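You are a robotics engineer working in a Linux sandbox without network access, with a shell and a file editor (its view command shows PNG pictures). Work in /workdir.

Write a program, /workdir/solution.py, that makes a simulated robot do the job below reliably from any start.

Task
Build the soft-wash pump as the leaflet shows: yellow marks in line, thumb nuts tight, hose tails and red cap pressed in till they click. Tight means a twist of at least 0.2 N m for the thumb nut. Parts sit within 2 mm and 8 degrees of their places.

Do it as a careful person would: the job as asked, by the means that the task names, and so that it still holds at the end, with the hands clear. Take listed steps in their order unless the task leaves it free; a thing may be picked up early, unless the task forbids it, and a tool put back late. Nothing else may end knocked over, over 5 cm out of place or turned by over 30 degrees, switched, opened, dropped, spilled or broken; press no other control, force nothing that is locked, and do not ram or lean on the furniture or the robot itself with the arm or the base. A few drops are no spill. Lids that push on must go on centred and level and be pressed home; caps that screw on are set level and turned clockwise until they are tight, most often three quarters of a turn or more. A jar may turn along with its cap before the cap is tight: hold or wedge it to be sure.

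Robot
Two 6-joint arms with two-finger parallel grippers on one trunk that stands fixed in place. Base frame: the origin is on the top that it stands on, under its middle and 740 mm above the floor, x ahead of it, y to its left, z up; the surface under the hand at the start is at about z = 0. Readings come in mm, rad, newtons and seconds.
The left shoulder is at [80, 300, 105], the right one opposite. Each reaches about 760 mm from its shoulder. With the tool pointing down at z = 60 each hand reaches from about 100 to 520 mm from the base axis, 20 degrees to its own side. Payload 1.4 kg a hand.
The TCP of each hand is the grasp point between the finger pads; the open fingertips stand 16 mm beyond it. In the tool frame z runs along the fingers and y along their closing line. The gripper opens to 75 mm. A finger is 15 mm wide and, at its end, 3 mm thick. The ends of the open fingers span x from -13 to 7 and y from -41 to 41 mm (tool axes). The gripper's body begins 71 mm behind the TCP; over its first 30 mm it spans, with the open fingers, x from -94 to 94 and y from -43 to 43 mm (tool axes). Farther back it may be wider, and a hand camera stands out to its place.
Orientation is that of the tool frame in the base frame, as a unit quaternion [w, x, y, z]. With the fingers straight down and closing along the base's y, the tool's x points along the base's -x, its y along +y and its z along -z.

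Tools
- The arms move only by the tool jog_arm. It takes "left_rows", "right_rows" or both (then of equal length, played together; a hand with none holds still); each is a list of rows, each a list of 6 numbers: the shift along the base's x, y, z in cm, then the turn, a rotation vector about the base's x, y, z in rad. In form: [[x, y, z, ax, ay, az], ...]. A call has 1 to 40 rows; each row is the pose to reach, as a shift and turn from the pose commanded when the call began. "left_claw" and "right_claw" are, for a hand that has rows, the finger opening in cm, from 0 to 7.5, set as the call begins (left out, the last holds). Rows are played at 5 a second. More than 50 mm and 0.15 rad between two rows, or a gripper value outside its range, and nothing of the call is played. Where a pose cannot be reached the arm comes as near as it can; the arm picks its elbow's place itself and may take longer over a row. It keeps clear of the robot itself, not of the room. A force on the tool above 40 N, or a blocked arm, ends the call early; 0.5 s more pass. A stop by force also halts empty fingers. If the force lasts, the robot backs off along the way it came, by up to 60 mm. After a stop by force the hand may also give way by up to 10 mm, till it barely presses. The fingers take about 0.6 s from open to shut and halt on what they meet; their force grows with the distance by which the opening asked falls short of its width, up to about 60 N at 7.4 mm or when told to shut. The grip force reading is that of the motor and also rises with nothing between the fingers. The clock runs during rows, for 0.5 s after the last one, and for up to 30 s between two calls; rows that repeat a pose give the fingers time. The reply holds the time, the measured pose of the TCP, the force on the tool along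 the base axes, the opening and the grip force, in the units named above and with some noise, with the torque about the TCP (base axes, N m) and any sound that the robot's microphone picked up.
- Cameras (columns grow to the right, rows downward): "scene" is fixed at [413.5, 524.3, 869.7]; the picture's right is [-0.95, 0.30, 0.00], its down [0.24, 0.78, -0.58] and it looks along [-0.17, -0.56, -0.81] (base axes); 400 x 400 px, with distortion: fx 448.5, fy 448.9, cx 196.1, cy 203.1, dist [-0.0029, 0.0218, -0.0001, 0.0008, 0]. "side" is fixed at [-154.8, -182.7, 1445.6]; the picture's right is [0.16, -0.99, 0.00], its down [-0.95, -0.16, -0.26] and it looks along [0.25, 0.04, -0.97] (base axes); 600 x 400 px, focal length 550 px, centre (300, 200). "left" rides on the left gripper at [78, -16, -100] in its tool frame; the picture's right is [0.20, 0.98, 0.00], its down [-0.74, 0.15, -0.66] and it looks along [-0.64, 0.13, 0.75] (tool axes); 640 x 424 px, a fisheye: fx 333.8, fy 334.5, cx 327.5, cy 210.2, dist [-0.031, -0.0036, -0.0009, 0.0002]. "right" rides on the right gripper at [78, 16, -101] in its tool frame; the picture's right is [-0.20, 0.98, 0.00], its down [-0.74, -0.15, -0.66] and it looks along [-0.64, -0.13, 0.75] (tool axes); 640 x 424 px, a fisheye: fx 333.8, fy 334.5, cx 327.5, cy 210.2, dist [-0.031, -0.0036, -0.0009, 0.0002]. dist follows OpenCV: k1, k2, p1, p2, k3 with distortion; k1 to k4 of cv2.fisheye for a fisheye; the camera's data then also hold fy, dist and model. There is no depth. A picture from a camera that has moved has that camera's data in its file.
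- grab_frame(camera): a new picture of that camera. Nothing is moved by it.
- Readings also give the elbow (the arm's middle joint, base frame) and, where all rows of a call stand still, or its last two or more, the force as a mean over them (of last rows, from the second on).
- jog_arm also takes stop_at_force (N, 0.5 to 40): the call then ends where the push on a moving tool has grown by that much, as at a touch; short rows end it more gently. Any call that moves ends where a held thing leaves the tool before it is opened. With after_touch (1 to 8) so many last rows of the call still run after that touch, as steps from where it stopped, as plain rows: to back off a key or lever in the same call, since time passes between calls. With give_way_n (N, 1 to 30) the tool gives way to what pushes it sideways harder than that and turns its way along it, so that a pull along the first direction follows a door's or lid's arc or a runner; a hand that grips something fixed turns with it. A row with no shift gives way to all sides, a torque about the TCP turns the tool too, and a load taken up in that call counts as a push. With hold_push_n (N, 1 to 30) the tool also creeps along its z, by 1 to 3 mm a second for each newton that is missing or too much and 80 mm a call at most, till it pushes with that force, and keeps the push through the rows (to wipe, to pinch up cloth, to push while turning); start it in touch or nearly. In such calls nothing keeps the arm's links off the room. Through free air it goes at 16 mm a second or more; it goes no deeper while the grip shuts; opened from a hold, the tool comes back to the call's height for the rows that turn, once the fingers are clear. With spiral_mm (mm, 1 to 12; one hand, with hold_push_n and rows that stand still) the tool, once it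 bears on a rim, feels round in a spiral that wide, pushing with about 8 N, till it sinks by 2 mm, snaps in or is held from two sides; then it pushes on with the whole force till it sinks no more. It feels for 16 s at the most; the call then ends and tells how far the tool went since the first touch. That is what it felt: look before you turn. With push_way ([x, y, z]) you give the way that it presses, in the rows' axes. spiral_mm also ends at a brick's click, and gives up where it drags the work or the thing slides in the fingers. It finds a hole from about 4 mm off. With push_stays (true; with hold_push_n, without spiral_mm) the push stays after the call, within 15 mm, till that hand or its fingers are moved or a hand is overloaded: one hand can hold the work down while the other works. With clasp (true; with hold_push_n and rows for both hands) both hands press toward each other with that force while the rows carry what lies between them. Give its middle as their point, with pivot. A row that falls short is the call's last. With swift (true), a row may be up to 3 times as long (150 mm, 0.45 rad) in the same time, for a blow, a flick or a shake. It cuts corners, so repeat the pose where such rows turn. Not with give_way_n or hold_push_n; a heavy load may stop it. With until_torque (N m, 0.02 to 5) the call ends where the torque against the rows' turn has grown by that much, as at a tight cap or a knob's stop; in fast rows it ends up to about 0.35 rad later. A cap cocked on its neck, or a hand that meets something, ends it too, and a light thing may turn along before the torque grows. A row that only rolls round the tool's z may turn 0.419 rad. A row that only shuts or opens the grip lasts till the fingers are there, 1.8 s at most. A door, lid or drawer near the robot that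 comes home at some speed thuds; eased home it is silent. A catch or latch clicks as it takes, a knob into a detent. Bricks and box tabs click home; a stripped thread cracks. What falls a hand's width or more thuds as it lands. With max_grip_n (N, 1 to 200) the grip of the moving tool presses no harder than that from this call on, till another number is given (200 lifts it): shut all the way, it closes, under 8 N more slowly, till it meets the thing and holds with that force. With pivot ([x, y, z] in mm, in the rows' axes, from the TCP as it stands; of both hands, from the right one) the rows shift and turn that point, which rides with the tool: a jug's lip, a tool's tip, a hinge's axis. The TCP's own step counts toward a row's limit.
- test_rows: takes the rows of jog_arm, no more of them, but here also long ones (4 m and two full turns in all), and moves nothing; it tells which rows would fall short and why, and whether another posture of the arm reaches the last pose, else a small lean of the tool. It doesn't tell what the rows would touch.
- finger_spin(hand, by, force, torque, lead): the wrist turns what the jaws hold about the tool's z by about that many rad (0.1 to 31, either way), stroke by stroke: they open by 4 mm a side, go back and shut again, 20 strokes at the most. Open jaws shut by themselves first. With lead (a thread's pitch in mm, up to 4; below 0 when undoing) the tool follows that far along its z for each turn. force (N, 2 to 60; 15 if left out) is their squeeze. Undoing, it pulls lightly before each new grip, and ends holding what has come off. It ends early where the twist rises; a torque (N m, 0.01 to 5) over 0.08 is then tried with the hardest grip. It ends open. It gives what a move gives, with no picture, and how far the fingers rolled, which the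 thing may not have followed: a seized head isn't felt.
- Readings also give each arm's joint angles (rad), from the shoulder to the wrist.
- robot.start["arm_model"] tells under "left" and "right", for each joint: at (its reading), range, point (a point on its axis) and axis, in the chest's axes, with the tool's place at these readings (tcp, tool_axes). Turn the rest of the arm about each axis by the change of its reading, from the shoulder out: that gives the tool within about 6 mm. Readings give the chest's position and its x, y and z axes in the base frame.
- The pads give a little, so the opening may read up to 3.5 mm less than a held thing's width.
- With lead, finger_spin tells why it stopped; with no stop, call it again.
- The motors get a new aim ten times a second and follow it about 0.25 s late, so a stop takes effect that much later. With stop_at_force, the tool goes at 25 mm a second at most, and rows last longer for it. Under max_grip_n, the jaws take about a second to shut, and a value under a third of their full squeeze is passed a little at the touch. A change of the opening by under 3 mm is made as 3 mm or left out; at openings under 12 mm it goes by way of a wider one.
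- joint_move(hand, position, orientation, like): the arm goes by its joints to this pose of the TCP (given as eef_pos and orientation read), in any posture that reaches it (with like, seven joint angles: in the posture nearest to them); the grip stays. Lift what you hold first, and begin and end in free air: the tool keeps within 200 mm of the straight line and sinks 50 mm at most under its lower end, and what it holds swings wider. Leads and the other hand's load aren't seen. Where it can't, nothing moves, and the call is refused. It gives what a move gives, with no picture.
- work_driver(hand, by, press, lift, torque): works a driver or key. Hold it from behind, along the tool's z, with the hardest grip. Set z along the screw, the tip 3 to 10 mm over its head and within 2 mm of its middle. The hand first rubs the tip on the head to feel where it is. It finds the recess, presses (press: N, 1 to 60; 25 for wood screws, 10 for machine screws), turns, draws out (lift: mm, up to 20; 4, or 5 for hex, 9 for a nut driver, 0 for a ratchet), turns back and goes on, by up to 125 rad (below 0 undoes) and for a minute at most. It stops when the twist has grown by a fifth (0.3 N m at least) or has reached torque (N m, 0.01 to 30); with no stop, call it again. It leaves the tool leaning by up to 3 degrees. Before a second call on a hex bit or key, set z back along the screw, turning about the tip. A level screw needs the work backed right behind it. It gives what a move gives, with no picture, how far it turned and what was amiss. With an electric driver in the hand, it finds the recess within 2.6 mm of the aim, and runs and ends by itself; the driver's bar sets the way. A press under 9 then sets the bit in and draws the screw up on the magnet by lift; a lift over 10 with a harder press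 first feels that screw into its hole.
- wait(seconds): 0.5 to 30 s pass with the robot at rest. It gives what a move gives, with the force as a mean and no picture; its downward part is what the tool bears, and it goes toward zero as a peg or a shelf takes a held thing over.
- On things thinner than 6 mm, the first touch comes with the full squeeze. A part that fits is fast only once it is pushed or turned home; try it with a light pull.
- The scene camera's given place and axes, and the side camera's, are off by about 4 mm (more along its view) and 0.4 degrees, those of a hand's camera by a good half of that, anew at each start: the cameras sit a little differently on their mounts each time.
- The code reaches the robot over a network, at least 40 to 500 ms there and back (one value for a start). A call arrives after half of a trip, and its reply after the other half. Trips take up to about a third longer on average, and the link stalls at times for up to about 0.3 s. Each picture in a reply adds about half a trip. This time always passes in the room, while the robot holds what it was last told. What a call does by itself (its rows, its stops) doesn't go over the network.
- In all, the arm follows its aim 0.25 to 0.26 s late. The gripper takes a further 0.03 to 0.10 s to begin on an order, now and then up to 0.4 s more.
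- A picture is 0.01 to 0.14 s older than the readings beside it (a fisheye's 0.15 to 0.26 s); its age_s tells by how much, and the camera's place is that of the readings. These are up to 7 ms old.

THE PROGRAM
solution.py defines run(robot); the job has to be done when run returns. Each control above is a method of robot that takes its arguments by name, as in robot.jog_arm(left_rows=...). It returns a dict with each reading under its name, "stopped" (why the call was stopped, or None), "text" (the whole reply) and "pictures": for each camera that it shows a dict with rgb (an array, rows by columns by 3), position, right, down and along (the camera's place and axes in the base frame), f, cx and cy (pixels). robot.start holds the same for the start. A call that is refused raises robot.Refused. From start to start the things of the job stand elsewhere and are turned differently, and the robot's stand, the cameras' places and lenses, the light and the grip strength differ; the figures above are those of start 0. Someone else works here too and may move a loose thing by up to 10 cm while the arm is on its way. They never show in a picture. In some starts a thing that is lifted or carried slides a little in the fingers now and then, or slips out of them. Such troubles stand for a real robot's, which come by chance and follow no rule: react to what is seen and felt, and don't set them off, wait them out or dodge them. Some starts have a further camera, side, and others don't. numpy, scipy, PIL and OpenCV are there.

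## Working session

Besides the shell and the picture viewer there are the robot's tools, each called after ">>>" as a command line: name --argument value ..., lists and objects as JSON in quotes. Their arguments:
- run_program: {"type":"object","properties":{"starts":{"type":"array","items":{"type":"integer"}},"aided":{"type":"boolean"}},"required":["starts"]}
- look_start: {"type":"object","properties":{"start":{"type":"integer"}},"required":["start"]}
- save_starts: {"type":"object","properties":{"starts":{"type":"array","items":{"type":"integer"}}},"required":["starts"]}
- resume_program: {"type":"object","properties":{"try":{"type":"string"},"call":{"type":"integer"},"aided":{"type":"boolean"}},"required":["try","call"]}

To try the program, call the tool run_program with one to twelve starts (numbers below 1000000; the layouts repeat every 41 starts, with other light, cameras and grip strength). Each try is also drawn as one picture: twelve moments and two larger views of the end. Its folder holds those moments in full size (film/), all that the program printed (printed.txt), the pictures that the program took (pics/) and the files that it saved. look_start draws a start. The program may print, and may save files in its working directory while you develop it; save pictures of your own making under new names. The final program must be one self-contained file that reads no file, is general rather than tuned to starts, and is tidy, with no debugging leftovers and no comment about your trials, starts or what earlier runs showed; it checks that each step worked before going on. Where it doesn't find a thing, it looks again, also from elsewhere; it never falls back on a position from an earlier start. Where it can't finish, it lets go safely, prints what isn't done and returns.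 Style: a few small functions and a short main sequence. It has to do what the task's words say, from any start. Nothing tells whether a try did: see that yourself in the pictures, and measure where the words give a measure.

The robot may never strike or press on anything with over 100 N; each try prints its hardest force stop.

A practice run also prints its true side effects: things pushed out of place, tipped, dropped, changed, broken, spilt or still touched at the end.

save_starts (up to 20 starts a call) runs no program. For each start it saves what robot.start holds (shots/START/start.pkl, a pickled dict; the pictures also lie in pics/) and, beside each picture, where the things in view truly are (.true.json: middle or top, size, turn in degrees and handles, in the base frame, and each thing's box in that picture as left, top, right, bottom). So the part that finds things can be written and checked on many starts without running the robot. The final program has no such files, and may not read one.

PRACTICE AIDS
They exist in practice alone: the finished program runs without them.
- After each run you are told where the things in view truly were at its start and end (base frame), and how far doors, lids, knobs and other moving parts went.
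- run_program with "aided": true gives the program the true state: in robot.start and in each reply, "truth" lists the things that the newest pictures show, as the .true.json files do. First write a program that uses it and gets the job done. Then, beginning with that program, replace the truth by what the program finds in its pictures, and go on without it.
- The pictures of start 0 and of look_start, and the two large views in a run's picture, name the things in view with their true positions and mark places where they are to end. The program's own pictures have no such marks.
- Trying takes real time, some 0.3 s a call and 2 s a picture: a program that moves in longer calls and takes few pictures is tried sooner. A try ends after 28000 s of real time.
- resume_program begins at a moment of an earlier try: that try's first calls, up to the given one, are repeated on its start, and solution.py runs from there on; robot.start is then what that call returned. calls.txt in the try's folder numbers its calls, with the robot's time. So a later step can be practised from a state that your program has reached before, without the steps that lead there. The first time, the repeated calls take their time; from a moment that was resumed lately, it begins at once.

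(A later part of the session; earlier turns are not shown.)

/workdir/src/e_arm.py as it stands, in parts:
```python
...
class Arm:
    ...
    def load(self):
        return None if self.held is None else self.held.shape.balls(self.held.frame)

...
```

```bash
cd /workdir && cat src/n_seating.py src/o_nuts.py src/p_pressing.py src/z_main.py; cat aid.py dbg.py
```

```text
# ---------------------------------------------------------------- seeing a part and its seat

PUMP_SPREAD = np.array([3, 3, 3, 0.012, 0.012, 0.012])
HELD_SPREAD = np.array([2, 2, 2, 0.025, 0.025, 0.025])


def hands_in(scene, shot):
    """The held part and the other arm, which may hide things in a shot that was just taken."""
    return [(arm.held.shape, arm.tool() @ arm.held.frame) for arm in scene.arms if arm.held] + scene.other(shot.arm).body()


def sight_pump(scene, shot):
    """The pose of the pump in a picture from close by; if that shows too little of it, where it was before."""
    others = hands_in(scene, shot)
    start = search_edges(shot, scene.built, scene.motor.frame, 12, others)[0]
    fit = fit_edges([shot], scene.built, start, PUMP_SPREAD, (5, 4, 3, 2, 2), others, scene.motor.frame)
    note(shot, 'pump', between(scene.motor.frame, fit.frame) * DEG, fit, draw=[(scene.built, fit.frame, others)])
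    return fit if fit.share > 0.45 else Fit(scene.motor.frame, np.zeros((6, 6)), 0.0, 0)


def sight_held(scene, arm, shot, pump, offset):
    """How far a picture shows the held part from the offset that it should have from the pump, and the weight of that."""
    guess, shape = pump.frame @ offset, arm.held.shape
    view, others = shot.close_up() if shot.arm is arm else shot, [(body, pump.frame @ at) for body, at in scene.built]
    if shot.arm is not arm:
        others += [(body, guess @ inv(arm.tool() @ arm.held.frame) @ frame) for body, frame in arm.body()]
    found = pose(guess[:3, :3], search_edges(view, arm.held.body, guess, 12, others)[0][:3, 3])
    stayed, slid = (fit_edges([view], arm.held.body, start, HELD_SPREAD / 2, (4, 3, 2, 2), others) for start in (guess, found))
    fit = slid if slid.share > stayed.share + 0.1 else stayed
    note(shot, 'part', between(guess, fit.frame) * DEG, stayed, slid, draw=[(arm.held.body, fit.frame, others)])
    lever, size = np.eye(6), np.hypot(shape.radius, shape.height / 2)
    lever[:3, 3:] = np.cross(np.eye(3), guess[:3, 3] - pump.frame[:3, 3]).T
    depth = np.r_[guess[:3, 3] - shot.frame[:3, 3], 0, 0, 0] * 0.3 / size
    doubt = (np.linalg.inv(fit.information + np.diag((5 * HELD_SPREAD) ** -2.0)) + np.outer(depth, depth)
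             + lever @ np.linalg.inv(pump.information + np.diag(PUMP_SPREAD ** -2.0)) @ lever.T
             + np.diag([0.3] * 3 + [0.4 / size] * 3) ** 2)
    return between(guess, fit.frame), np.linalg.inv(doubt) * (fit.share > 0.45 and fit.count > 12)


def sight_seat(scene, arm, seat, shots):
    """The tool pose that seats the held part, and where the part is from its seat, by the holder's picture and others."""
    check_grip(scene, arm)
    pumps = [sight_pump(scene, shot) for shot in shots]
    part, target = arm.tool() @ arm.held.frame, pumps[0].frame @ seat.frame
    seen = [sight_held(scene, arm, shot, pump, inv(pumps[0].frame) @ part) for shot, pump in zip(shots, pumps)]
    step = np.linalg.solve(sum(weight for _, weight in seen) + np.diag(HELD_SPREAD ** -2.0), sum(w @ miss for miss, w in seen))
    arm.held.frame = inv(arm.tool()) @ twisted(part, step)
    offset = inv(target) @ twisted(part, step)
    note(shots[0], 'OFFSET', seat.kind, offset[:3, 3] - UP * seat.lead, rotvec(offset[:3, :3]) * 57.3, 'step', step * DEG, arm.force)
    yaw = heading(aligned(offset, UP)[:3, 0])
    yaw = np.round(yaw / THIRD) * THIRD if seat.kind in PLATES else yaw
    return target @ standing((0, 0, 0), yaw) @ inv(arm.held.frame), offset[:3, 3]


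def post_watcher(scene, arm, tools):
    """Brings the other hand's camera to see the held part across the holder's view; gives the arms that now see it."""
    watcher, part = scene.other(arm), arm.tool() @ arm.held.frame
    first, others = unit(part[:3, 3] - (arm.tool() @ arm.lens())[:3, 3]), scene.pump() + scene.uprights() + arm.body()

    def merit(angles):
        eye = (watcher.tool(angles) @ watcher.lens())[:3, 3]
        points = apply(part, arm.held.shape.edges(apply(inv(part), eye))[0])
        seen = ~(hidden(eye, points, [(arm.held.shape, part)], 0.35) | hidden(eye, points, others, -2.5))
        return seen.mean() * (np.cross(first, unit(part[:3, 3] - eye)) ** 2).sum() / np.linalg.norm(part[:3, 3] - eye) ** 0.7

    watcher.grip(0, rows=1)
    postures = view_postures(scene, watcher, part[:3, 3], (170, 290), (0.15, 1.0), 15000, 400)
    for tool in tools:
        if len(postures):
            postures = postures[scene.clearance(watcher, postures, 0, others=arm.solve(tool)) > 15]
    note(None, 'WATCH', len(postures), np.array(sorted(map(merit, postures))[::-1][:3]) * 1000)
    for angles in sorted(postures, key=merit, reverse=True)[:3]:
        with contextlib.suppress(Trouble):
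            travel(scene, watcher, angles)
            watcher.settle(0.015, 6)
            return [arm, watcher]
    park(scene, watcher)
    return [arm]


def height_in_shot(scene, shot, seat):
    """How high the part last built stands over its seat, or None if the shot does not show it there."""
    pump, body = sight_pump(scene, shot), [(SHAPES[seat.kind], ALONE)]
    target, others = pump.frame @ seat.frame, [(shape, pump.frame @ at) for shape, at in scene.built[:-1]] + hands_in(scene, shot)
    if pump.share > 0.55:
        scene.motor.sightings.append(Sighting(shot, pump))
    fits = [fit_edges([shot], body, shifted(target, UP * height), [0.4, 0.4, 3, 0.02, 0.02, 0.02], (3, 2, 2), others)
            for height in (0, 3, 6, 10)]
    fit = max(fits, key=lambda fit: fit.share * (fit.count > 20))
    note(shot, 'SEATED', seat.kind, *['%.1f/%.2f' % ((inv(target) @ fit.frame)[2, 3], fit.share) for fit in fits], fit.count, draw=[(body, fit.frame, others)])
    return (inv(target) @ fit.frame)[2, 3] if fit.share > 0.55 and fit.count > 20 else None


def height_over_seat(scene, arms, seat, most):
    """The least such height in pictures from where the hands are and then from elsewhere, till one is at most so much.

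    A part that is not in its seat at all has to be looked for.
    """
    heights = []
    for arm, elsewhere in [(arm, False) for arm in arms] + [(arms[0], True)] * 3:
        postures = view_postures(scene, arm, apply(scene.motor.frame @ seat.frame, UP * 10), (150, 230), (0.5, 1.1)) if elsewhere else []
        if len(postures):
            take_turn(scene, arm)
        height = height_in_shot(scene, look_from(scene, arm, postures[0]) if len(postures) else look(scene, arm), seat)
        heights += [] if height is None else [height]
        if height is not None and height <= most:
            break
    if not heights:
        scene.built.pop()
        raise lose(scene, Thing(seat.kind, seat.frame), scene.motor.middle)
    return min(heights)


# ---------------------------------------------------------------- seating a part

def bear_along(arm, frames, forces, shakes):
    """Leads the tool through the poses while the held part bears down with the forces."""
    path = arm.solve(np.array(frames))
    push = np.outer(forces, arm.bend(path[-1], arm.held.frame[:3, 3], -UP))
    arm.play([*(path + push + arm.tremor(shakes)), path[-1] + push[-1]])


def rub_in(arm, rim, depth, turn):
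    """Sets the part on the rim of its guide and rubs it round in a growing spiral; tells whether it sank that deep."""
    heights, force = np.array([3, 3, 3, 2.5, 2, 1, 0, -1, -2, -2, -2, -2, -2]), 2.5
    bear_along(arm, [shifted(rim, UP * height) for height in heights], force * (-heights / 2).clip(0), np.r_[0.018, 0.015, 0.012, [0.009] * 10])
    middle = shifted(rim, -0.5 * (arm.tool()[:3, 3] - rim[:3, 3]).clip(-2, 2) * (1, 1, 0))
    for steps in np.arange(48).reshape(4, 12):
        note(None, 'peck', arm.tool()[:3, 3] - rim[:3, 3], force, arm.force)
        height = arm.tool()[2, 3] - rim[2, 3]
        if height < -depth:
            return True
        force = min(7, force + 1.5) if height > 1.2 else max(4, force)
        bear_along(arm, [shifted(middle, polar(0.9 * np.sqrt(k + 1), turn + k * np.pi / 3, -2)) for k in steps], [force] * 12, [0.009] * 12)
    note(None, 'peck', arm.tool()[:3, 3] - rim[:3, 3], force, arm.force)
    return arm.tool()[2, 3] - rim[2, 3] < -depth


def sink(arm, tool, shake, beyond=5.0):
    """Lowers the tool by short steps to beyond the pose, for as long as it follows."""
    for _ in range(12):
        height = arm.tool()[2, 3] - tool[2, 3]
        arm.glide(shifted(tool, UP * max(height - 12, -beyond)), 3, shake)
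        if height - 12 < -beyond or arm.tool()[2, 3] - tool[2, 3] > height - 2:
            return


def hover(scene, arm, seat, tool, eyes):
    """Holds the part just over its guide, and gives the tool pose that seats it."""
    for height in (5, 10, 16, 24):
        arm.glide(shifted(tool, UP * (seat.lead + height)), 4, 0.014)
        if arm.tool()[2, 3] > tool[2, 3] + seat.lead + 2:
            break
    arm.glide(shifted(tool, UP * (seat.lead + 5)))
    arm.settle()
    return sight_seat(scene, arm, seat, [look(scene, each) for each in eyes])[0]


def ease_home(scene, arm, seat, tool, eyes):
    """Lowers a part that has met its guide, shaking it if it sticks; tells whether the pictures show it nearly home."""
    for shake in (0.008, 0.018, 0.026):
        sink(arm, tool, shake)
        tool, offset = sight_seat(scene, arm, seat, [look(scene, each) for each in eyes])
        if np.hypot(*offset[:2]) > 3 or not -3 < offset[2] < seat.lead - 0.5:
            return False
        if offset[2] < min(seat.slide + 4, 0.55 * seat.lead):
            return True
        arm.glide(shifted(tool, UP * (offset[2] + min(2, seat.lead - offset[2] - 1))), 3, shake)
    return False


def insert(scene, arm, seat):
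    """Brings the held part over its seat and lowers it into or onto its guide.

    Gives the arms whose cameras see it, and the tool pose at which it is home.
    """
    rise = rise_over(seat)
    tools = (best_tool(scene, arm, pose(None, UP * above) @ release_frames(scene, seat), rise) for above in (0, 2))
    tool = next((tool for tool in tools if tool is not None), None)
    if tool is None:
        raise Trouble(f"the {seat.kind} sits badly in the fingers")
    shot = look_from(scene, arm, arm.solve(shifted(tool, UP * rise)))
    refit_held(scene, shot)
    tool = sight_seat(scene, arm, seat, [shot])[0]
    arm.glide(shifted(tool, UP * (seat.lead + 5)))
    checkpoint(scene, 'hover%d' % len(scene.built))
    eyes = post_watcher(scene, arm, [tool, shifted(tool, UP * (rise + 10))])
    for turn in range(4):
        tool = hover(scene, arm, seat, tool, eyes)
        if rub_in(arm, shifted(tool, UP * seat.lead), min(2.5, 0.55 * seat.lead), turn) and ease_home(scene, arm, seat, tool, eyes):
            return eyes, tool
    hover(scene, arm, seat, tool, eyes)
    raise Trouble(f"the {seat.kind} did not go in")


def fetch(scene, seat):
    """Picks up a part for the seat, by way of stops on the mat if its first grasp won't do; gives the arm."""
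    for _ in range(6):
        thing = seek(scene, seat.kind)
        move = plan_move(scene, thing, release_frames(scene, seat)[:3 if seat.kind in PLATES else 1], rise_over(seat))
        rescue = plan_rescue(scene, thing) if move is None and seat.kind not in PLATES else None
        if move is None and rescue is None:
            lose(scene, thing, thing.middle)
            raise Trouble(f"no grasp was found for the {seat.kind}")
        note(None, 'PLAN', seat.kind, (move or rescue).arm.name, thing.middle, move and move.stop and move.stop.rest[:3, 3])
        pick(scene, thing, move or rescue)
        if rescue:
            put_down(scene, rescue.arm)
        elif move.stop:
            put_down(scene, move.arm, move.stop)
        else:
            return move.arm
    raise Trouble(f"the {seat.kind} could not be gripped the right way up")


def take_back(scene, arm, seat, held, tool):
    """Grips a part that is stuck in its guide as it was gripped before, and draws it out."""
    take_turn(scene, arm, held.width + RELEASE_SLACK + 1)
    travel(scene, arm, arm.solve(shifted(tool, UP * rise_over(seat))))
    arm.settle()
    arm.reach(tool)
    arm.grip(0)
    arm.held = held
    scene.built.pop()
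    arm.glide(shifted(tool, UP * rise_over(seat)), 4)


def mount(scene, seat):
    """Fetches a part and leaves it in its seat."""
    arm = fetch(scene, seat)
    most = 1.8 + (seat.slide if seat.kind in LEDGES else 0)
    for _ in range(3):
        for each in scene.arms:
            each.clicks = 0
        eyes, tool = insert(scene, arm, seat)
        held = arm.held
        let_go(scene, arm, rise_over(seat) + 5)
        scene.built.append((held.shape, seat.frame))
        height = height_over_seat(scene, eyes[::-1], seat, most)
        if height <= most:
            return calibrate(scene)
        note(None, 'NOT SEATED', height)
        take_back(scene, arm, seat, held, shifted(tool, UP * height))
    raise Trouble(f"the {seat.kind} does not go down")


# ---------------------------------------------------------------- screwing the nuts down

NUT_PITCH, NUT_TRAVEL = 1.0, 6.0
FREE_TWIST = 0.12  # the most that the joints' friction shows while the nut runs free, in N m
FULL_TWIST = 0.55


def clockwise_run(costs):
    """The sides, in clockwise order, of the longest run on which the hand is well free."""
    free = np.r_[False, np.tile(costs[::-1] < 3, 2), False]
    runs = np.flatnonzero(np.diff(free)).reshape(-1, 2)
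    first, end = max(runs, key=np.diff, default=(0, 0))
    return (SIDES - 1 - np.arange(first, min(end, first + SIDES))) % SIDES


def plan_strokes(scene, nut):
    """The arm, and the grasps through which it turns the nut farthest in one stroke."""
    grasps, hold_costs = grasps_of("nut")
    costs = grasp_costs(scene, "nut", nut, [PICK_SLACK] * 2, 25, scene.bodies())
    options = [(arm, grasps[style], clockwise_run(cost), hold_costs[style])
               for arm, styles in zip(scene.arms, costs) for style, cost in enumerate(styles)]
    arm, sides, run, _ = max(options, key=lambda option: len(option[2]) - 1.5 * option[3])
    if len(run) < 4:
        raise Trouble("the hands have no room to turn the nut")
    return arm, sides[run]


def stroke(arm, nut, grasps):
    """Grips the nut, turns it clockwise till the twist is full, opens and swings back.

    Gives the twist at the end, or None if the grip failed, and the share of the stroke that was made.
    """
    claw, width = arm.name + "_claw", HOLDS["nut"].width
    path = arm.solve(nut @ grasps)
    path = np.vstack([path[0]] + [arm.stretch(a, b) for a, b in zip(path[:-1:2], path[2::2])])
    turned_all = arm.play([path[0]] * 4 + [*path, path[-1], path[-1]], until_torque=FULL_TWIST, **{claw: 0})
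    twist = arm.reply[arm.name + "_moment"][2] if turned_all else FULL_TWIST if "torque grew" in arm.reply["text"] else None
    twist = twist if abs(arm.gap - width) < 4 else None
    reached = np.abs(path - arm.aim).max(1).argmin()
    note(None, 'stroke', reached, len(path), twist, arm.gap, arm.force)
    arm.play([arm.aim] * 4 + [*arm.stretch(arm.aim, path[reached])[:-1], *path[reached::-1], path[0]], **{claw: (width + PICK_SLACK) / 10})
    if not turned_all:
        arm.settle(0.012, 6)
    return twist, reached / (len(path) - 1)


def tighten(scene, seat):
    """Screws down the nut that stands on its stud, till it resists in three strokes running."""
    home = seat._replace(frame=shifted(seat.frame, -UP * NUT_TRAVEL))
    arm, grasps = plan_strokes(scene, scene.motor.frame @ home.frame)
    grasps = grasps[:(len(grasps) - 1) // 2 * 2 + 1]
    note(None, 'strokes', arm.name, len(grasps), np.arctan2(-grasps[0][2, 0], -grasps[0][2, 2]), grasps[0][:3, 3])
    height, lead = scene.built[-1][1][2, 3] - home.frame[2, 3], NUT_PITCH * (len(grasps) - 1) / SIDES
    take_turn(scene, arm, HOLDS["nut"].width + PICK_SLACK)
    shot = look_from(scene, arm, arm.solve(shifted(scene.motor.frame @ seat.frame @ grasps[0], UP * 25)))
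    nut = sight_pump(scene, shot).frame @ home.frame
    arm.glide(shifted(nut, UP * height) @ grasps[0])
    arm.settle()
    twists, tight = [], False
    while not tight and len(twists) < 1.5 * NUT_TRAVEL / lead:
        twist, share = stroke(arm, shifted(nut, UP * height), grasps)
        if twist is None:
            break
        twists.append(twist)
        height = max(0.0, height - share * lead)
        tight = len(twists) > 2 and min(twists[-3:]) > min(np.median(twists), FREE_TWIST) + 0.1
    arm.glide(shifted(arm.tool(arm.aim), UP * 30))
    scene.built[-1] = (SHAPES["nut"], home.frame)
    height = height_over_seat(scene, [arm], home, 1.5)
    if height > 1.5 or not tight:
        scene.built[-1] = (SHAPES["nut"], shifted(home.frame, UP * max(0.0, height)))
        raise Trouble("the nut did not get tight")


# ---------------------------------------------------------------- pressing the cap and the hose tails home

# The height of the face that the fingertips bear on, and the width of what they hold above it.
Ledge = namedtuple("Ledge", "height width")
LEDGES = {"cap": Ledge(23.5, 0.0), "tail": Ledge(21.5, 11.4)}
HARDEST_PUSH = 34.0


def plan_press(scene, kind, frame):
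    """The arm, and its tool's pose in the part's axes, that bear down on the part with the least strain."""
    ledge, point = LEDGES[kind], frame[:3, 3] + UP * LEDGES[kind].height
    turns = [rot((0, -pitch, 0)) @ TOOL_DOWN for pitch in np.arange(-0.8, 0.85, 0.1)]
    tips = [min((turn @ (x, 0, FINGER[0, 0]) for x in (FINGER[0, 1], FINGER_EDGE)), key=lambda tip: tip[2]) for turn in turns]
    poses = (AROUND @ np.array([pose(turn, UP * (ledge.height + 2) - tip) for turn, tip in zip(turns, tips)])[:, None])
    options = []
    for arm in scene.arms:
        costs = strain(scene, arm, frame @ poses, [ledge.width + 10] * 2, 25, scene.bodies())
        for at, cost in zip(poses[costs < NEVER], costs[costs < NEVER]):
            angles = arm.solve(frame @ at)
            bend = arm.bend(angles, apply(inv(frame @ at), point), -UP * HARDEST_PUSH)
            if arm.chain.room(angles + bend) > 0:
                options.append((cost + 20 * np.linalg.norm(bend), arm, at))
    if not options:
        raise Trouble(f"the hands have no room to press the {kind}")
    note(None, 'press plan', min(options, key=lambda option: option[0])[0], len(options))
    return min(options, key=lambda option: option[0])[1:]


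def bear_down(arm, tool, point):
    """Pushes straight down at a point of the tool, harder and harder till there is a click; then eases off."""
    for force in np.linspace(4, HARDEST_PUSH, 11):
        sunk = tool[2, 3] - arm.tool()[2, 3]
        angles = arm.solve(shifted(tool, -UP * sunk))
        aim = angles + arm.bend(angles, point, -UP * force)
        if arm.clicks or sunk > 12 or not arm.play([*arm.stretch(arm.aim, aim), *(aim + arm.tremor([0.006] * 3)), aim, aim]):
            break
        note(None, 'press', force, between(tool, arm.tool()) * DEG, arm.force, arm.gap)
    arm.play([*arm.stretch(arm.aim, arm.angles, 0.5), arm.angles])


def press_home(scene, seat):
    """Presses the part that stands in its seat till it clicks."""
    if any(arm.clicks for arm in scene.arms):
        return
    ledge, start = LEDGES[seat.kind], shifted(seat.frame, UP * seat.slide)
    arm, at = plan_press(scene, seat.kind, scene.motor.frame @ start)
    note(None, 'PRESS', arm.name, np.arctan2(-at[2, 0], -at[2, 2]))
    take_turn(scene, arm, ledge.width + 10)
    shot = look_from(scene, arm, arm.solve(shifted(scene.motor.frame @ start @ at, UP * 25)))
    tool = sight_pump(scene, shot).frame @ start @ at
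    arm.glide(shifted(tool, 4 * UP), 4)
    arm.settle(0.012, 8)
    tool = sight_pump(scene, look(scene, arm)).frame @ start @ at
    arm.reach(tool)
    arm.grip(0)
    bear_down(arm, tool, apply(inv(at), UP * ledge.height))
    arm.grip(ledge.width + 10)
    arm.glide(shifted(tool, UP * 25))
    if height_over_seat(scene, [arm], seat, 1.5) > 1.5 or not arm.clicks:
        raise Trouble(f"the {seat.kind} did not click")


# ---------------------------------------------------------------- the job

TRIES = 10


def prepare(scene):
    """Finds the motor, learns the arms' errors by it, and finds the parts."""
    if scene.motor is None:
        find_motor(scene)
    for arm in scene.arms:
        learn_errors(scene, arm)
    for _ in range(2):
        if missing(scene):
            look_over_bench(scene)


def free_hands(scene):
    """Lifts both hands clear and puts down what they hold."""
    for arm in scene.arms if scene.motor else []:
        if arm.held is not None:
            arm.glide(shifted(arm.tool(), UP * 20))
            put_down(scene, arm)
        arm.sweep(lifted(scene, arm, arm.aim))


def add_part(scene, seat):
    """Takes a step of the leaflet on from where it stands."""
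    if len(scene.built) == scene.done + 1:
        mount(scene, seat)
    if seat.kind == "nut":
        tighten(scene, seat)
    elif seat.kind in LEDGES:
        press_home(scene, seat)


def persist(scene, step, *details):
    """Does a step, and begins it anew with free hands for as long as it fails."""
    for attempt in range(TRIES):
        try:
            if attempt:
                free_hands(scene)
            return step(scene, *details)
        except (Trouble, scene.robot.Refused) as trouble:
            note(None, 'TROUBLE', trouble)
            print(f"Trying again: {trouble}")
    raise Trouble("a step failed too often")


def build(scene):
    for seat in STEPS[scene.done:]:
        persist(scene, add_part, seat)
        scene.done += 1
        checkpoint(scene, scene.done)


def run(robot):
    scene = restore(robot, SAVED) if SAVED else Scene(robot)
    try:
        if not SAVED: persist(scene, prepare); checkpoint(scene, 0)
        build(scene)
        print("The pump is built.")
    except (Trouble, robot.Refused) as trouble:
        print(f"Stopped, as {trouble}. Not done:", ", ".join(seat.kind for seat in STEPS[scene.done:]))
    if scene.motor is not None:
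        with contextlib.suppress(Trouble, robot.Refused):
            free_hands(scene)
            for arm in scene.arms:
                park(scene, arm)


NAME={'cam bearing':'bearing','diaphragm piston':'piston','inlet valve':'inlet','outlet valve':'outlet','thumb nut':'nut','hose tail':'tail','drive housing':'housing','diaphragm plate':'diaphragm','valve plate':'plate','pump cover':'cover'}
def thing_of(t):
    k = NAME.get(t['name']) or ('cap' if 'cap' in t['name'] else None)
    if k is None: return None
    yaw = t['yaw'] + (90 if k in PLATES else 180 if k == 'nut' else 0)
    th = Thing(k, SHAPES[k].resting(np.radians(t['tilt']), np.radians(yaw), np.array(t['centre']) * (1, 1, 0)))
    th.frame[2, 3] += t['centre'][2] - th.middle[2] if abs(t['centre'][2] - th.middle[2]) > 2.5 else 0
    return th


import pickle as _pk, traceback as _tb, io as _io, os as _os, base64 as _b64, zlib as _zl
np.set_printoptions(suppress=True, linewidth=200, precision=1)
LOG, MOVES, DEG, NOTES = [], [], np.array([1, 1, 1, 57.3, 57.3, 57.3]), []
_shot = Arm.shot
def _s(self):
    s = _shot(self)
    s.n = len(LOG)
    LOG.append(dict(h=self.name, angles=s.angles, gap=self.gap, frame=s.frame, errors=self.errors.copy(), t=self.reply['time_s'], masked=np.packbits(s.masked), draw=[], text=[], truth=TRUTH[0]))
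    return s
Arm.shot = _s
CALLS = [0]
def note(shot, *items, draw=()):
    def f(x):
        if isinstance(x, Fit): return 'sh %.2f/%d' % (x.share, x.count)
        if isinstance(x, float): return '%.2f' % x
        return str(x)
    text = ' '.join(map(f, items))
    NOTES.append('c%d ' % CALLS[0] + ('#%d ' % shot.n if shot is not None else '') + text)
    if shot is not None:
        LOG[shot.n]['text'].append(text); LOG[shot.n]['others'] = getattr(shot, 'others', None)
        for bodies, frame, others in draw:
            view = shot.close_up() if len(bodies) == 1 and bodies[0][0] is not SHAPES['motor'] else shot
            LOG[shot.n]['draw'].append(view.outline([(s, frame @ a) for s, a in bodies], others)[1].astype(np.float32))
            LOG[shot.n].setdefault('fits', []).append(([(next(k for k in SHAPES if SHAPES[k] is s), a) for s, a in bodies], frame))
class _Proxy:
    def __init__(s, r): s.r = r; s.start = r.start; s.Refused = r.Refused
    def __getattr__(s, name):
        fn = getattr(s.r, name)
        def call(**o):
            rep = fn(**o); CALLS[0] += 1
            if 'truth' in rep: TRUTH[0] = rep['truth']
            if name in ('grab_frame', 'test_rows'): return rep
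            for l in rep['text'].split('\n'):
                if l and not (l.startswith(('left_', 'right_', 'time_s', 'chest', 'head pan')) or 'joints allow' in l): note(None, '  !', l[:300])
            return rep
        return call
TRUTH = [None]
_play = Arm.play
def _p(self, path, **o):
    a0, q0 = self.aim, self.angles
    r = _play(self, path, **o)
    MOVES.append(dict(c=CALLS[0], h=self.name, aim0=a0, q0=q0, path=np.array(path), q=self.angles, o=o, force=self.force, moment=self.reply[self.name + '_moment'], gap=self.gap))
    return r
Arm.play = _p
class _P(_pk.Pickler):
    def persistent_id(s, o):
        if isinstance(o, _Proxy): return 'robot'
        if isinstance(o, type) and globals().get(o.__name__) is o and o.__module__ == Arm.__module__: return 'class ' + o.__name__
        if isinstance(o, Shape):
            for k in SHAPES:
                if SHAPES[k] is o: return 'shape ' + k
        if isinstance(o, Shot): return 'none'
        if isinstance(o, dict) and 'pictures' in o: return 'reply'
def checkpoint(scene, name):
    b = _io.BytesIO(); _P(b).dump((CALLS[0], scene)); open('cp_%s.pkl' % name, 'wb').write(b.getvalue()); note(None, 'CHECKPOINT', name)
def restore(robot, data):
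    class U(_pk.Unpickler):
        def persistent_load(s, i): return robot if i == 'robot' else robot.start if i == 'reply' else None if i == 'none' else globals()[i[6:]] if i[0] == 'c' else SHAPES[i[6:]]
    CALLS[0], scene = U(_io.BytesIO(data)).load()
    for t in scene.loose: t.close_ups = []; t.tried = []
    return scene
_run = run
def run(robot):
    try:
        _run(_Proxy(robot))
    except Exception:
        note(None, _tb.format_exc()); print(_tb.format_exc()[-600:])
    open('notes.txt', 'w').write('\n'.join(NOTES) + '\n')
    _pk.dump(({k: v for k, v in robot.start.items() if k != 'truth'}, LOG, MOVES), open('log.pkl', 'wb'))
TRIES = 5
```

```bash
cd /workdir && grep -n "^c10[4-9][0-9] " runs/039_start243/notes.txt | cut -c1-260 | tail -70; cat q14.py; cat nn.sh; cat show.py | head -40
```

```text
746:c1043 guesses tail 98 e0.69 f0.99 a473 =1.59; tail 98 e0.70 f0.99 a452 =1.54; piston 90 e0.73 f1.00 a301 =1.24;
747:c1043 #230 INSPECT tail tail [-0.5 -4.3 -1. ] 2.15 0.69 0.99
748:c1043 #230 locate tail [-0.  -0.  -0.5 -0.   0.1  0.1] sh 0.69/121
749:c1046 #231 locate tail [ 0.5  0.2 -1.3 -0.1  1.3 -0. ] sh 0.70/254
750:c1047 miss [ 0.5  1.2 -4.7  0.2  0.3  0.2]
751:c1049 miss [ 0.4  1.1 -4.3  0.5 -0.   0.1]
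752:c1051 miss [ 0.6  1.4 -3.8  0.5 -0.4  0. ]
753:c1053 miss [ 0.7  1.6 -3.7  0.5 -0.3  0.2]
754:c1055 #232 locate tail [ 0.3 -0.3 -0.7  0.  -0.1  0.1] sh 0.63/386
755:c1056 miss [ 0.9  1.5 -4.1  0.6 -0.3 -0.1]
756:c1058 miss [ 0.6  1.  -3.8  0.5 -0.3 -0.3]
757:c1060 miss [ 1.1  1.8 -3.7  0.4 -0.4 -0.2]
758:c1062 miss [ 0.8  1.6 -3.2  0.7 -0.2 -0.1]
759:c1064 #233 locate tail [ 1.3  0.4 -2.9  0.  -0.3 -0.5] sh 0.61/385
760:c1065 miss [ 2.5  2.2 -5.6  0.8 -0.4 -0.2]
761:c1067 miss [ 1.6  1.6 -5.1  0.6 -0.4 -0.2]
762:c1069 miss [ 0.7  1.5 -4.9  0.2 -0.7 -0.1]
763:c1071 miss [ 0.8  1.2 -4.6  0.4 -0.7  0. ]
764:c1073 #234 locate tail [-0.6  0.4 -2.   0.  -0.9 -0.5] sh 0.52/385
765:c1073 gap 30.70 16.50 0.10 6.78
766:c1075 TROUBLE the tail was missed
767:c1077 RESCUE left 10.40 -1.51 [ 3.1  0.  -0.   3.3 12.8]
768:c1077 RESCUE left 16.80 -0.15 [-3.1  0.   0.  13.  13. ]
769:c1077 RESCUE left 10.80 2.34 [-0.3 -0.  -0.  24.5 13. ]
770:c1077 RESCUE left 42.00 0.55 [-1.5  0.  -0.  20.1 13. ]
771:c1077 RESCUE right 10.40 -1.70 [ 3.1 -0.  -0.   3.  12.9]
772:c1077 RESCUE right 16.80 -0.38 [ 3.1 -0.   0.  13.2 13. ]
773:c1077 RESCUE right 10.80 1.31 [ 3.1 -0.  -0.  24.9 13. ]
774:c1077 RESCUE right 42.00 0.55 [ 1.6  0.  -0.  20.1 13. ]
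775:c1077 PLAN tail right [211.   -3.9  -0.1] None
776:c1078   ! heard: thud
777:c1083 guesses tail 98 e0.50 f0.98 a553 =1.40; tail 98 e0.47 f0.95 a516 =1.30; tail 98 e0.43 f0.90 a473 =1.19;
778:c1083 #235 INSPECT tail tail [-2.  -0.1  2.8] 3.68 0.50 0.98
779:c1083 #235 locate tail [ 0.9 -2.4  2.8 -0.1  0.6  3.2] sh 0.59/156
780:c1086 #236 locate tail [ 0.2 -0.1  0.6 -0.2  1.4  0.2] sh 0.55/312
781:c1087 miss [-0.6 -1.3 -6.3 -0.9  0.3  0.2]
782:c1089 miss [ 0.2 -1.  -1.  -0.4 -0.  -0. ]
783:c1090 #237 locate tail [ 0.4 -0.6  1.2 -0.2  1.2  1.2] sh 0.54/468
784:c1091 gap 9.60 10.40 51.80 1.77
785:c1093 #238 held [ 0.4 -0.2 -0.1 -0.   0.1  0.1] sh 0.43/134 sh 0.47/135
786:c1093 best tool 1.31
import pickle,sys,numpy as np
np.set_printoptions(suppress=True,linewidth=200,precision=0)
st,LOG,M=pickle.load(open(f'runs/{sys.argv[1]}/log.pkl','rb'))
for m in M:
    if int(sys.argv[2])<=m['c']<=int(sys.argv[3]):
        print(m['c'],m['h'][0],len(m['path']),np.round(m['q'],2)*100,'miss',(m['q']-m['path'][-1])*1000,np.round(m['force'],1).tolist(),m['moment'],m['gap'])
#!/bin/bash
# nn.sh RUN from-pattern nth count : notes from the nth match on
awk -v p="$2" -v n="${3:-1}" '$0~p{k++} k>=n' runs/$1/notes.txt | grep -v "miss \|stops so\|guesses\|CHECKPOINT" | sed 's/  */ /g' | cut -c1-${5:-140} | head -${4:-30}
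# show.py RUN n n n ... [-c crop] : pictures with the fitted outlines
from dev import *
a=sys.argv[2:]; crop=0; sc=1.0; cols=3; plain='-p' in a
if plain: a.remove('-p')
for fl in ('-c','-s','-n'):
    if fl in a:
        i=a.index(fl); v=float(a[i+1]); del a[i:i+2]
        if fl=='-c': crop=int(v)
        elif fl=='-s': sc=v
        else: cols=int(v)
d=glob.glob(f'/workdir/runs/{sys.argv[1]}*')[0]; LOG=pickle.load(open(d+'/log.pkl','rb'))[1]
fs=sorted([f for f in glob.glob(d+'/pics/*.png') if f.endswith(('left.png','right.png'))],key=lambda f:int(f.split('/')[-1].split('_')[0]))[-len(LOG):]
ns=[k for x in a for k in (range(int(x.split('-')[0]),int(x.split('-')[1])+1) if '-' in x else [int(x)])]; ims=[]
for n in ns:
    e=LOG[n]; im=(255*(cv2.imread(fs[n])/255.)**.6).astype(np.uint8)
    m=(e['draw'][0].min(0)+e['draw'][0].max(0))/2 if e['draw'] and len(e['draw'][0]) else np.array([320,180])
    M=np.array([[sc,0,sc*(crop/2-m[0])],[0,sc,sc*(crop/2-m[1])]]) if crop else np.array([[sc,0,0],[0,sc,0.]]); M[:,2]+=(sc-1)/2*0
    im=cv2.warpAffine(im,M,(int(crop*sc),)*2 if crop else (int(640*sc),int(424*sc)),flags=cv2.INTER_CUBIC)
    for px,col in zip([] if plain else e['draw'],[(255,255,0),(255,0,255),(0,255,255)]*3):
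        for u in px@M[:,:2].T+M[:,2]: cv2.circle(im,tuple(np.round(u).astype(int)),0 if sc<2 else 1,col,-1)
    cv2.putText(im,f'{n} '+' '.join(t.split()[0] for t in e['text']),(3,12),0,0.42,(0,255,255),1); ims.append(im)
sheet(ims,min(cols,len(ims)))
```

```bash
cd /workdir && python3 q14.py 039_start243 1035 1082; python3 show.py 039_start243 230-235 -n 3
```

```text
1035 r 4 [ 138.   20.  205.   77.   13. -185.] miss [-0. -3.  6. -8.  1.  1.] [0.9, 0.1, -1.0] [-0.02, -0.02, -0.02] 17.4
1036 r 7 [ 138.   15.  195.   92.   13. -185.] miss [  1.   6.  10. -10.  -2.   1.] [0.5, 1.0, -0.4] [0.05, 0.08, -0.04] 17.4
1038 r 31 [-40.  -9. 131. 139.   0.  -2.] miss [  2.  12.  13. -13.   5. -16.] [0.5, 0.9, -1.6] [-0.09, -0.01, 0.0] 17.4
1039 l 1 [ 79. -10. 129. 140.  -0.   1.] miss [ -7.   1. -11.   3.  -2.   5.] [1.0, 1.6, 0.7] [0.0, -0.02, -0.1] 20.7
1040 l 3 [ 79. -10. 129. 140.  -0.   1.] miss [ -6.   1. -11.   3.  -2.   5.] [-0.2, 0.2, -1.2] [-0.02, -0.01, -0.03] 31.1
1041 l 29 [-101.   53.  141.  135.   -2. -103.] miss [ -3.  -1. -21.  23.  -8.  -0.] [2.4, -2.2, 1.1] [0.07, 0.0, 0.01] 31.1
1042 l 8 [-101.   53.  142.  134.   -2. -103.] miss [ -3.  -1. -10.  12. -12.  -5.] [-0.1, -0.1, -0.7] [0.0, 0.02, -0.02] 31.1
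1044 l 7 [-101.   54.  149.  124.   -1. -106.] miss [ -5. -21.   0.   0.  -9.   5.] [-0.7, 2.5, 0.8] [0.07, 0.0, -0.06] 31.1
1045 l 10 [-101.   56.  149.  124.   -0. -106.] miss [-2. -7.  3. -1.  1.  2.] [-0.5, -0.6, -0.6] [0.0, -0.01, 0.02] 31.1
1047 l 6 [-100.   59.  150.  121.    1. -105.] miss [ -4.  -7. -10.  11.  -3.  -1.] [-1.3, 1.0, 1.7] [-0.03, -0.09, 0.0] 31.1
1048 l 8 [-100.   58.  151.  121.    2. -105.] miss [ -4. -11.  -5.   5.   2.   0.] [0.8, -1.7, 2.8] [0.03, -0.06, -0.02] 31.1
1049 l 4 [-100.   58.  150.  121.    2. -105.] miss [-0. -9. -5.  5.  5.  2.] [-0.6, -0.5, 4.7] [-0.02, -0.06, -0.04] 31.1
1050 l 8 [-100.   59.  150.  121.    3. -105.] miss [-0. -5. -8.  8. 10.  4.] [-1.2, 2.2, 2.4] [-0.04, -0.04, 0.0] 31.1
1051 l 4 [-100.   59.  150.  121.    3. -105.] miss [ 1. -4. -9.  8. 10.  3.] [-0.2, 0.8, 4.6] [-0.04, 0.02, -0.03] 31.1
1052 l 8 [-100.   59.  150.  121.    2. -105.] miss [ 0. -5. -8.  7.  8.  4.] [-0.2, -0.8, 5.7] [-0.04, -0.03, 0.0] 31.1
1053 l 3 [-100.   59.  150.  121.    2. -105.] miss [-0. -4. -8.  7.  8.  4.] [2.0, -1.0, 7.1] [-0.06, 0.01, -0.04] 31.1
1054 l 8 [-100.   58.  151.  121.    2. -105.] miss [ 2. -7. -4.  3.  9. -0.] [0.5, -1.0, 7.2] [-0.05, -0.03, -0.06] 31.1
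1056 l 4 [-100.   59.  151.  121.    3. -105.] miss [ 0. -8. -5.  6. 10.  1.] [2.7, -2.2, 9.1] [-0.05, -0.04, -0.04] 31.1
1057 l 8 [-100.   59.  151.  121.    3. -106.] miss [ 2. -8. -4.  5. 10. -2.] [0.6, -0.7, 8.6] [-0.08, -0.03, 0.0] 31.1
1058 l 4 [-100.   59.  151.  121.    2. -106.] miss [ 2. -7. -4.  6.  9. -2.] [-0.2, -0.5, 9.3] [-0.07, -0.06, -0.02] 30.7
1059 l 8 [-100.   59.  150.  121.    2. -106.] miss [  0.  -3. -10.  10.  10.  -1.] [1.8, -1.3, 10.9] [-0.09, -0.06, 0.0] 30.7
1060 l 3 [-100.   59.  150.  121.    3. -106.] miss [ -0.  -3. -10.  10.  10.  -2.] [0.3, -0.1, 11.6] [-0.15, -0.02, 0.08] 30.7
1061 l 8 [-100.   59.  151.  120.    2. -106.] miss [ 1. -8. -2.  0.  9. -0.] [1.3, -1.3, 12.0] [-0.09, 0.02, -0.05] 30.7
1062 l 3 [-100.   58.  151.  120.    2. -106.] miss [ 0. -8. -1. -1.  9.  1.] [-0.8, 0.5, 11.7] [-0.15, -0.03, 0.01] 30.7
1063 l 8 [-100.   59.  151.  120.    2. -106.] miss [-1. -8. -2.  1.  7. -2.] [0.2, -0.9, 12.5] [-0.18, -0.05, 0.03] 30.7
1065 l 4 [-100.   59.  151.  120.    2. -105.] miss [ -2. -11.  -5.   8.  14.  -3.] [0.3, -2.9, 15.4] [-0.17, 0.01, -0.05] 30.7
1066 l 8 [-100.   59.  150.  120.    2. -105.] miss [ -2.  -7. -11.  14.  13.  -3.] [0.8, -1.0, 15.4] [-0.19, -0.02, 0.05] 30.7
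1067 l 4 [-100.   59.  151.  120.    2. -105.] miss [-0. -9. -6.  9. 12. -1.] [-0.8, -0.4, 17.0] [-0.21, -0.06, -0.02] 30.7
1068 l 8 [-100.   59.  151.  120.    2. -105.] miss [  0. -11.  -3.   6.  11.   3.] [-0.3, -0.1, 17.3] [-0.24, -0.05, 0.04] 30.7
1069 l 4 [-100.   60.  149.  121.    2. -105.] miss [  2.   1. -20.  21.  11.   3.] [0.8, -2.6, 18.0] [-0.25, -0.04, 0.0] 30.7
1070 l 8 [-100.   59.  151.  120.    2. -104.] miss [ 0. -6. -8. 11. 13.  5.] [-0.5, 0.2, 17.9] [-0.25, -0.07, -0.02] 30.7
1071 l 4 [ -99.   59.  150.  120.    2. -104.] miss [  2.  -2. -13.  15.  13.   6.] [-0.5, -2.1, 20.5] [-0.23, -0.08, -0.08] 30.7
1072 l 8 [-100.   59.  150.  120.    2. -105.] miss [ -4.  -4. -13.  14.   8.   1.] [0.4, -1.4, 20.9] [-0.26, 0.02, -0.06] 30.7
1074 l 4 [-100.   59.  150.  120.    2. -105.] miss [-1. -1.  0.  0.  0.  1.] [0.7, -0.9, 20.6] [-0.24, -0.04, -0.05] 30.7
1075 l 8 [-101.   60.  148.  124.   -0. -106.] miss [  -6.   42.   85. -110.  -20.  -12.] [-1.5, -0.9, 4.8] [-0.17, 0.07, -0.06] 31.1
1076 l 6 [-100.   59.  123.  137.   -8. -106.] miss [   0.   25.  184. -113.  -98.  -15.] [-0.9, 1.0, -2.9] [-0.05, -0.02, 0.04] 31.1
1077 r 1 [-40.  -9. 130. 140.   0.  -1.] miss [ -2.   7.   3.  -4.   4. -11.] [0.0, -0.5, -0.5] [-0.03, -0.02, 0.04] 17.4
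1078 l 27 [ 75. -18. 162. 111. -14.  -6.] miss [ -54.  -82.  317. -290. -138.  -59.] [1.2, 0.1, 1.4] [-0.04, -0.01, 0.03] 31.1
1079 r 1 [-40. -10. 130. 139.   0.  -1.] miss [ -2.   4.   4.  -5.   3. -11.] [-1.0, -0.7, 0.4] [-0.03, 0.01, 0.05] 17.4
1080 r 3 [-40. -10. 131. 139.   0.  -1.] miss [-5.  3.  5. -6.  1. -8.] [1.3, 0.6, 1.0] [-0.03, 0.01, 0.0] 24.4
1081 r 30 [ 128.   16.  190.   99.   -3. -189.] miss [ -7. -12.  -2.   3.   4.   9.] [0.4, -0.5, 1.1] [-0.05, -0.01, -0.07] 24.4
1082 r 8 [ 128.   17.  190.   99.   -3. -190.] miss [-2.  1. -1. -2.  3.  4.] [0.9, 1.1, 0.4] [-0.04, -0.03, 0.0] 24.4
```

View /workdir/v/a.png

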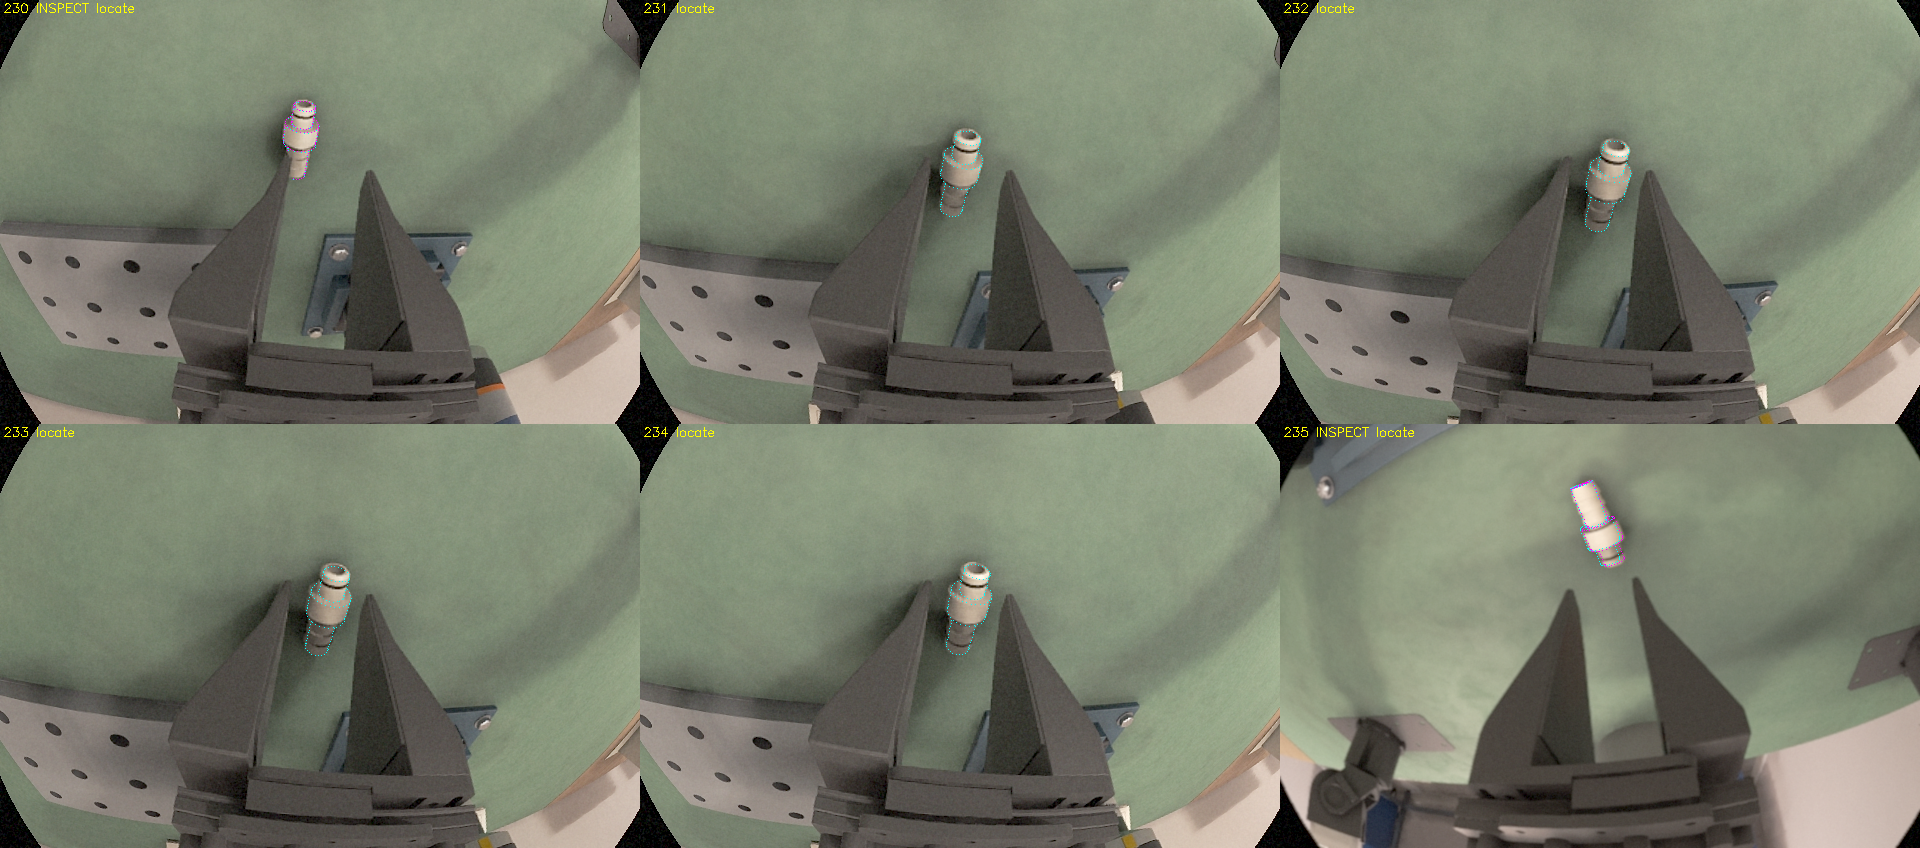

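```bash
cd /workdir && cat > q18.py <<'E'
import pickle,sys,glob,numpy as np
np.set_printoptions(suppress=True,linewidth=200,precision=1)
for d in sorted(glob.glob('runs/03[89]_*')):
    st,LOG,M=pickle.load(open(d+'/log.pkl','rb'))
    S=[m for m in M if len(m['path']) in (8,10,12) and not m['o'] and np.abs(m['path'][-1]-m['aim0']).max()<1e-9]
    f=np.array([m['force'] for m in S]); miss=np.array([np.abs(m['q']-m['path'][-1]).max() for m in S])
    W=[m for m in M if len(m['path'])>14 and not m['o'] and len(m['path'])<40 and np.abs(m['path'][-1]-m['aim0']).max()>0.4]
    dev=np.array([np.abs(m['q']-m['path'][-1]).max() for m in W])
    print(d[5:],len(S),'fz',np.percentile(f[:,2],[1,50,90,97,99,100]),'fxy',np.percentile(np.hypot(f[:,0],f[:,1]),[90,99,100]),'miss',np.percentile(miss,[50,90,99,100])*1000,'sweep',np.percentile(dev,[50,90,99,100])*1000)
E
python3 q18.py
```

```text
038_start221 166 fz [-2.3  0.   1.1  1.6  2.   2.4] fxy [2.6 5.4 8.1] miss [ 7.  17.7 47.1 54.4] sweep [15.6 30.5 50.4 52.6]
038_start223 179 fz [-2.3  0.2  1.5  2.1  2.9  4.2] fxy [2.2 5.3 6. ] miss [ 7.2 19.4 64.  85.5] sweep [15.8 36.5 80.4 96.7]
038_start224 316 fz [-2.7  0.   1.4  2.2  2.7  7.2] fxy [2.3 3.7 5. ] miss [ 7.1 14.1 47.9 74.8] sweep [14.6 22.2 61.6 71. ]
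038_start225 189 fz [-2.8  0.1  1.2  1.8  2.4  3.3] fxy [2.6 4.1 6.2] miss [  7.6  18.4  46.8 105.3] sweep [ 16.8  28.2  47.9 103.8]
038_start226 163 fz [-2.8 -0.1  1.2  1.9  2.2  3.6] fxy [2.6 5.5 7.9] miss [ 8.1 17.6 66.  74.1] sweep [18.3 32.5 63.4 80.4]
038_start227 172 fz [-2.4  0.1  1.3  1.9  2.   2.6] fxy [2.2 4.4 4.7] miss [ 7.  17.  44.6 56.2] sweep [15.7 29.4 58.4 60.8]
038_start228 176 fz [-2.   0.2  1.4  1.8  2.1  2.5] fxy [2.2 3.5 4.8] miss [  7.3  18.4  50.9 119.1] sweep [ 15.1  32.7  81.6 138.4]
038_start229 199 fz [-2.4  0.   1.   1.4  1.8  2.3] fxy [2.6 5.4 7.7] miss [  7.6  20.9  45.9 107.8] sweep [15.8 28.4 43.6 97.3]
038_start230 171 fz [-1.9  0.2  1.2  1.8  2.2  2.2] fxy [2.3 4.1 5.3] miss [  7.4  21.2  58.8 118.2] sweep [16.9 37.  58.7 65.2]
038_start232 263 fz [-3.   0.   1.3  1.7  2.1  2.2] fxy [2.2 3.7 8.2] miss [ 6.7 14.3 28.3 34.2] sweep [13.6 22.  36.  41.5]
038_start233 192 fz [-3.3  0.1  1.2  1.5  2.6  5.4] fxy [2.8 5.7 7.9] miss [  7.6  21.   68.2 156.9] sweep [ 18.2  34.6  87.7 151.7]
039_start234 181 fz [-2.9 -0.1  1.   1.7  2.   2.3] fxy [2.2 4.1 4.8] miss [ 7.5 17.  36.2 48. ] sweep [16.  29.2 47.8 58.8]
039_start235 194 fz [-2.5  0.   1.3  2.1  2.5  4.3] fxy [2.5 4.  4.5] miss [ 7.3 20.3 37.5 51.3] sweep [16.6 29.9 53.  56. ]
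039_start236 164 fz [-3.2 -0.1  1.3  1.6  2.   2.8] fxy [2.3 3.4 3.8] miss [  8.1  22.7  48.6 127. ] sweep [ 17.4  31.6  60.5 143. ]
039_start237 362 fz [-2.4  0.2  1.4  2.4  3.5  5.6] fxy [2.  3.3 4. ] miss [  6.7  12.9  38.4 114.2] sweep [13.4 21.2 60.3 98.3]
039_start238 183 fz [-2.6  0.   1.4  2.2  2.5  3. ] fxy [3.2 5.9 7.8] miss [  8.1  21.   72.5 142. ] sweep [17.3 35.8 75.7 85.6]
039_start239 188 fz [-2.7  0.1  1.3  1.9  2.2  4.3] fxy [2.8 5.2 6.3] miss [ 8.6 23.1 38.8 57.2] sweep [17.1 34.2 53.5 72.2]
039_start240 194 fz [-3.2  0.   1.1  1.5  1.7  2.5] fxy [2.4 4.6 5.5] miss [ 8.  18.3 34.1 46.5] sweep [15.2 30.3 43.1 49.2]Traceback (most recent call last):
  File "/workdir/q18.py", line 9, in <module>
    print(d[5:],len(S),'fz',np.percentile(f[:,2],[1,50,90,97,99,100]),'fxy',np.percentile(np.hypot(f[:,0],f[:,1]),[90,99,100]),'miss',np.percentile(miss,[50,90,99,100])*1000,'sweep',np.percentile(dev,[50,90,99,100])*1000)
                                          ~^^^^^
IndexError: too many indices for array: array is 1-dimensional, but 2 were indexed
```

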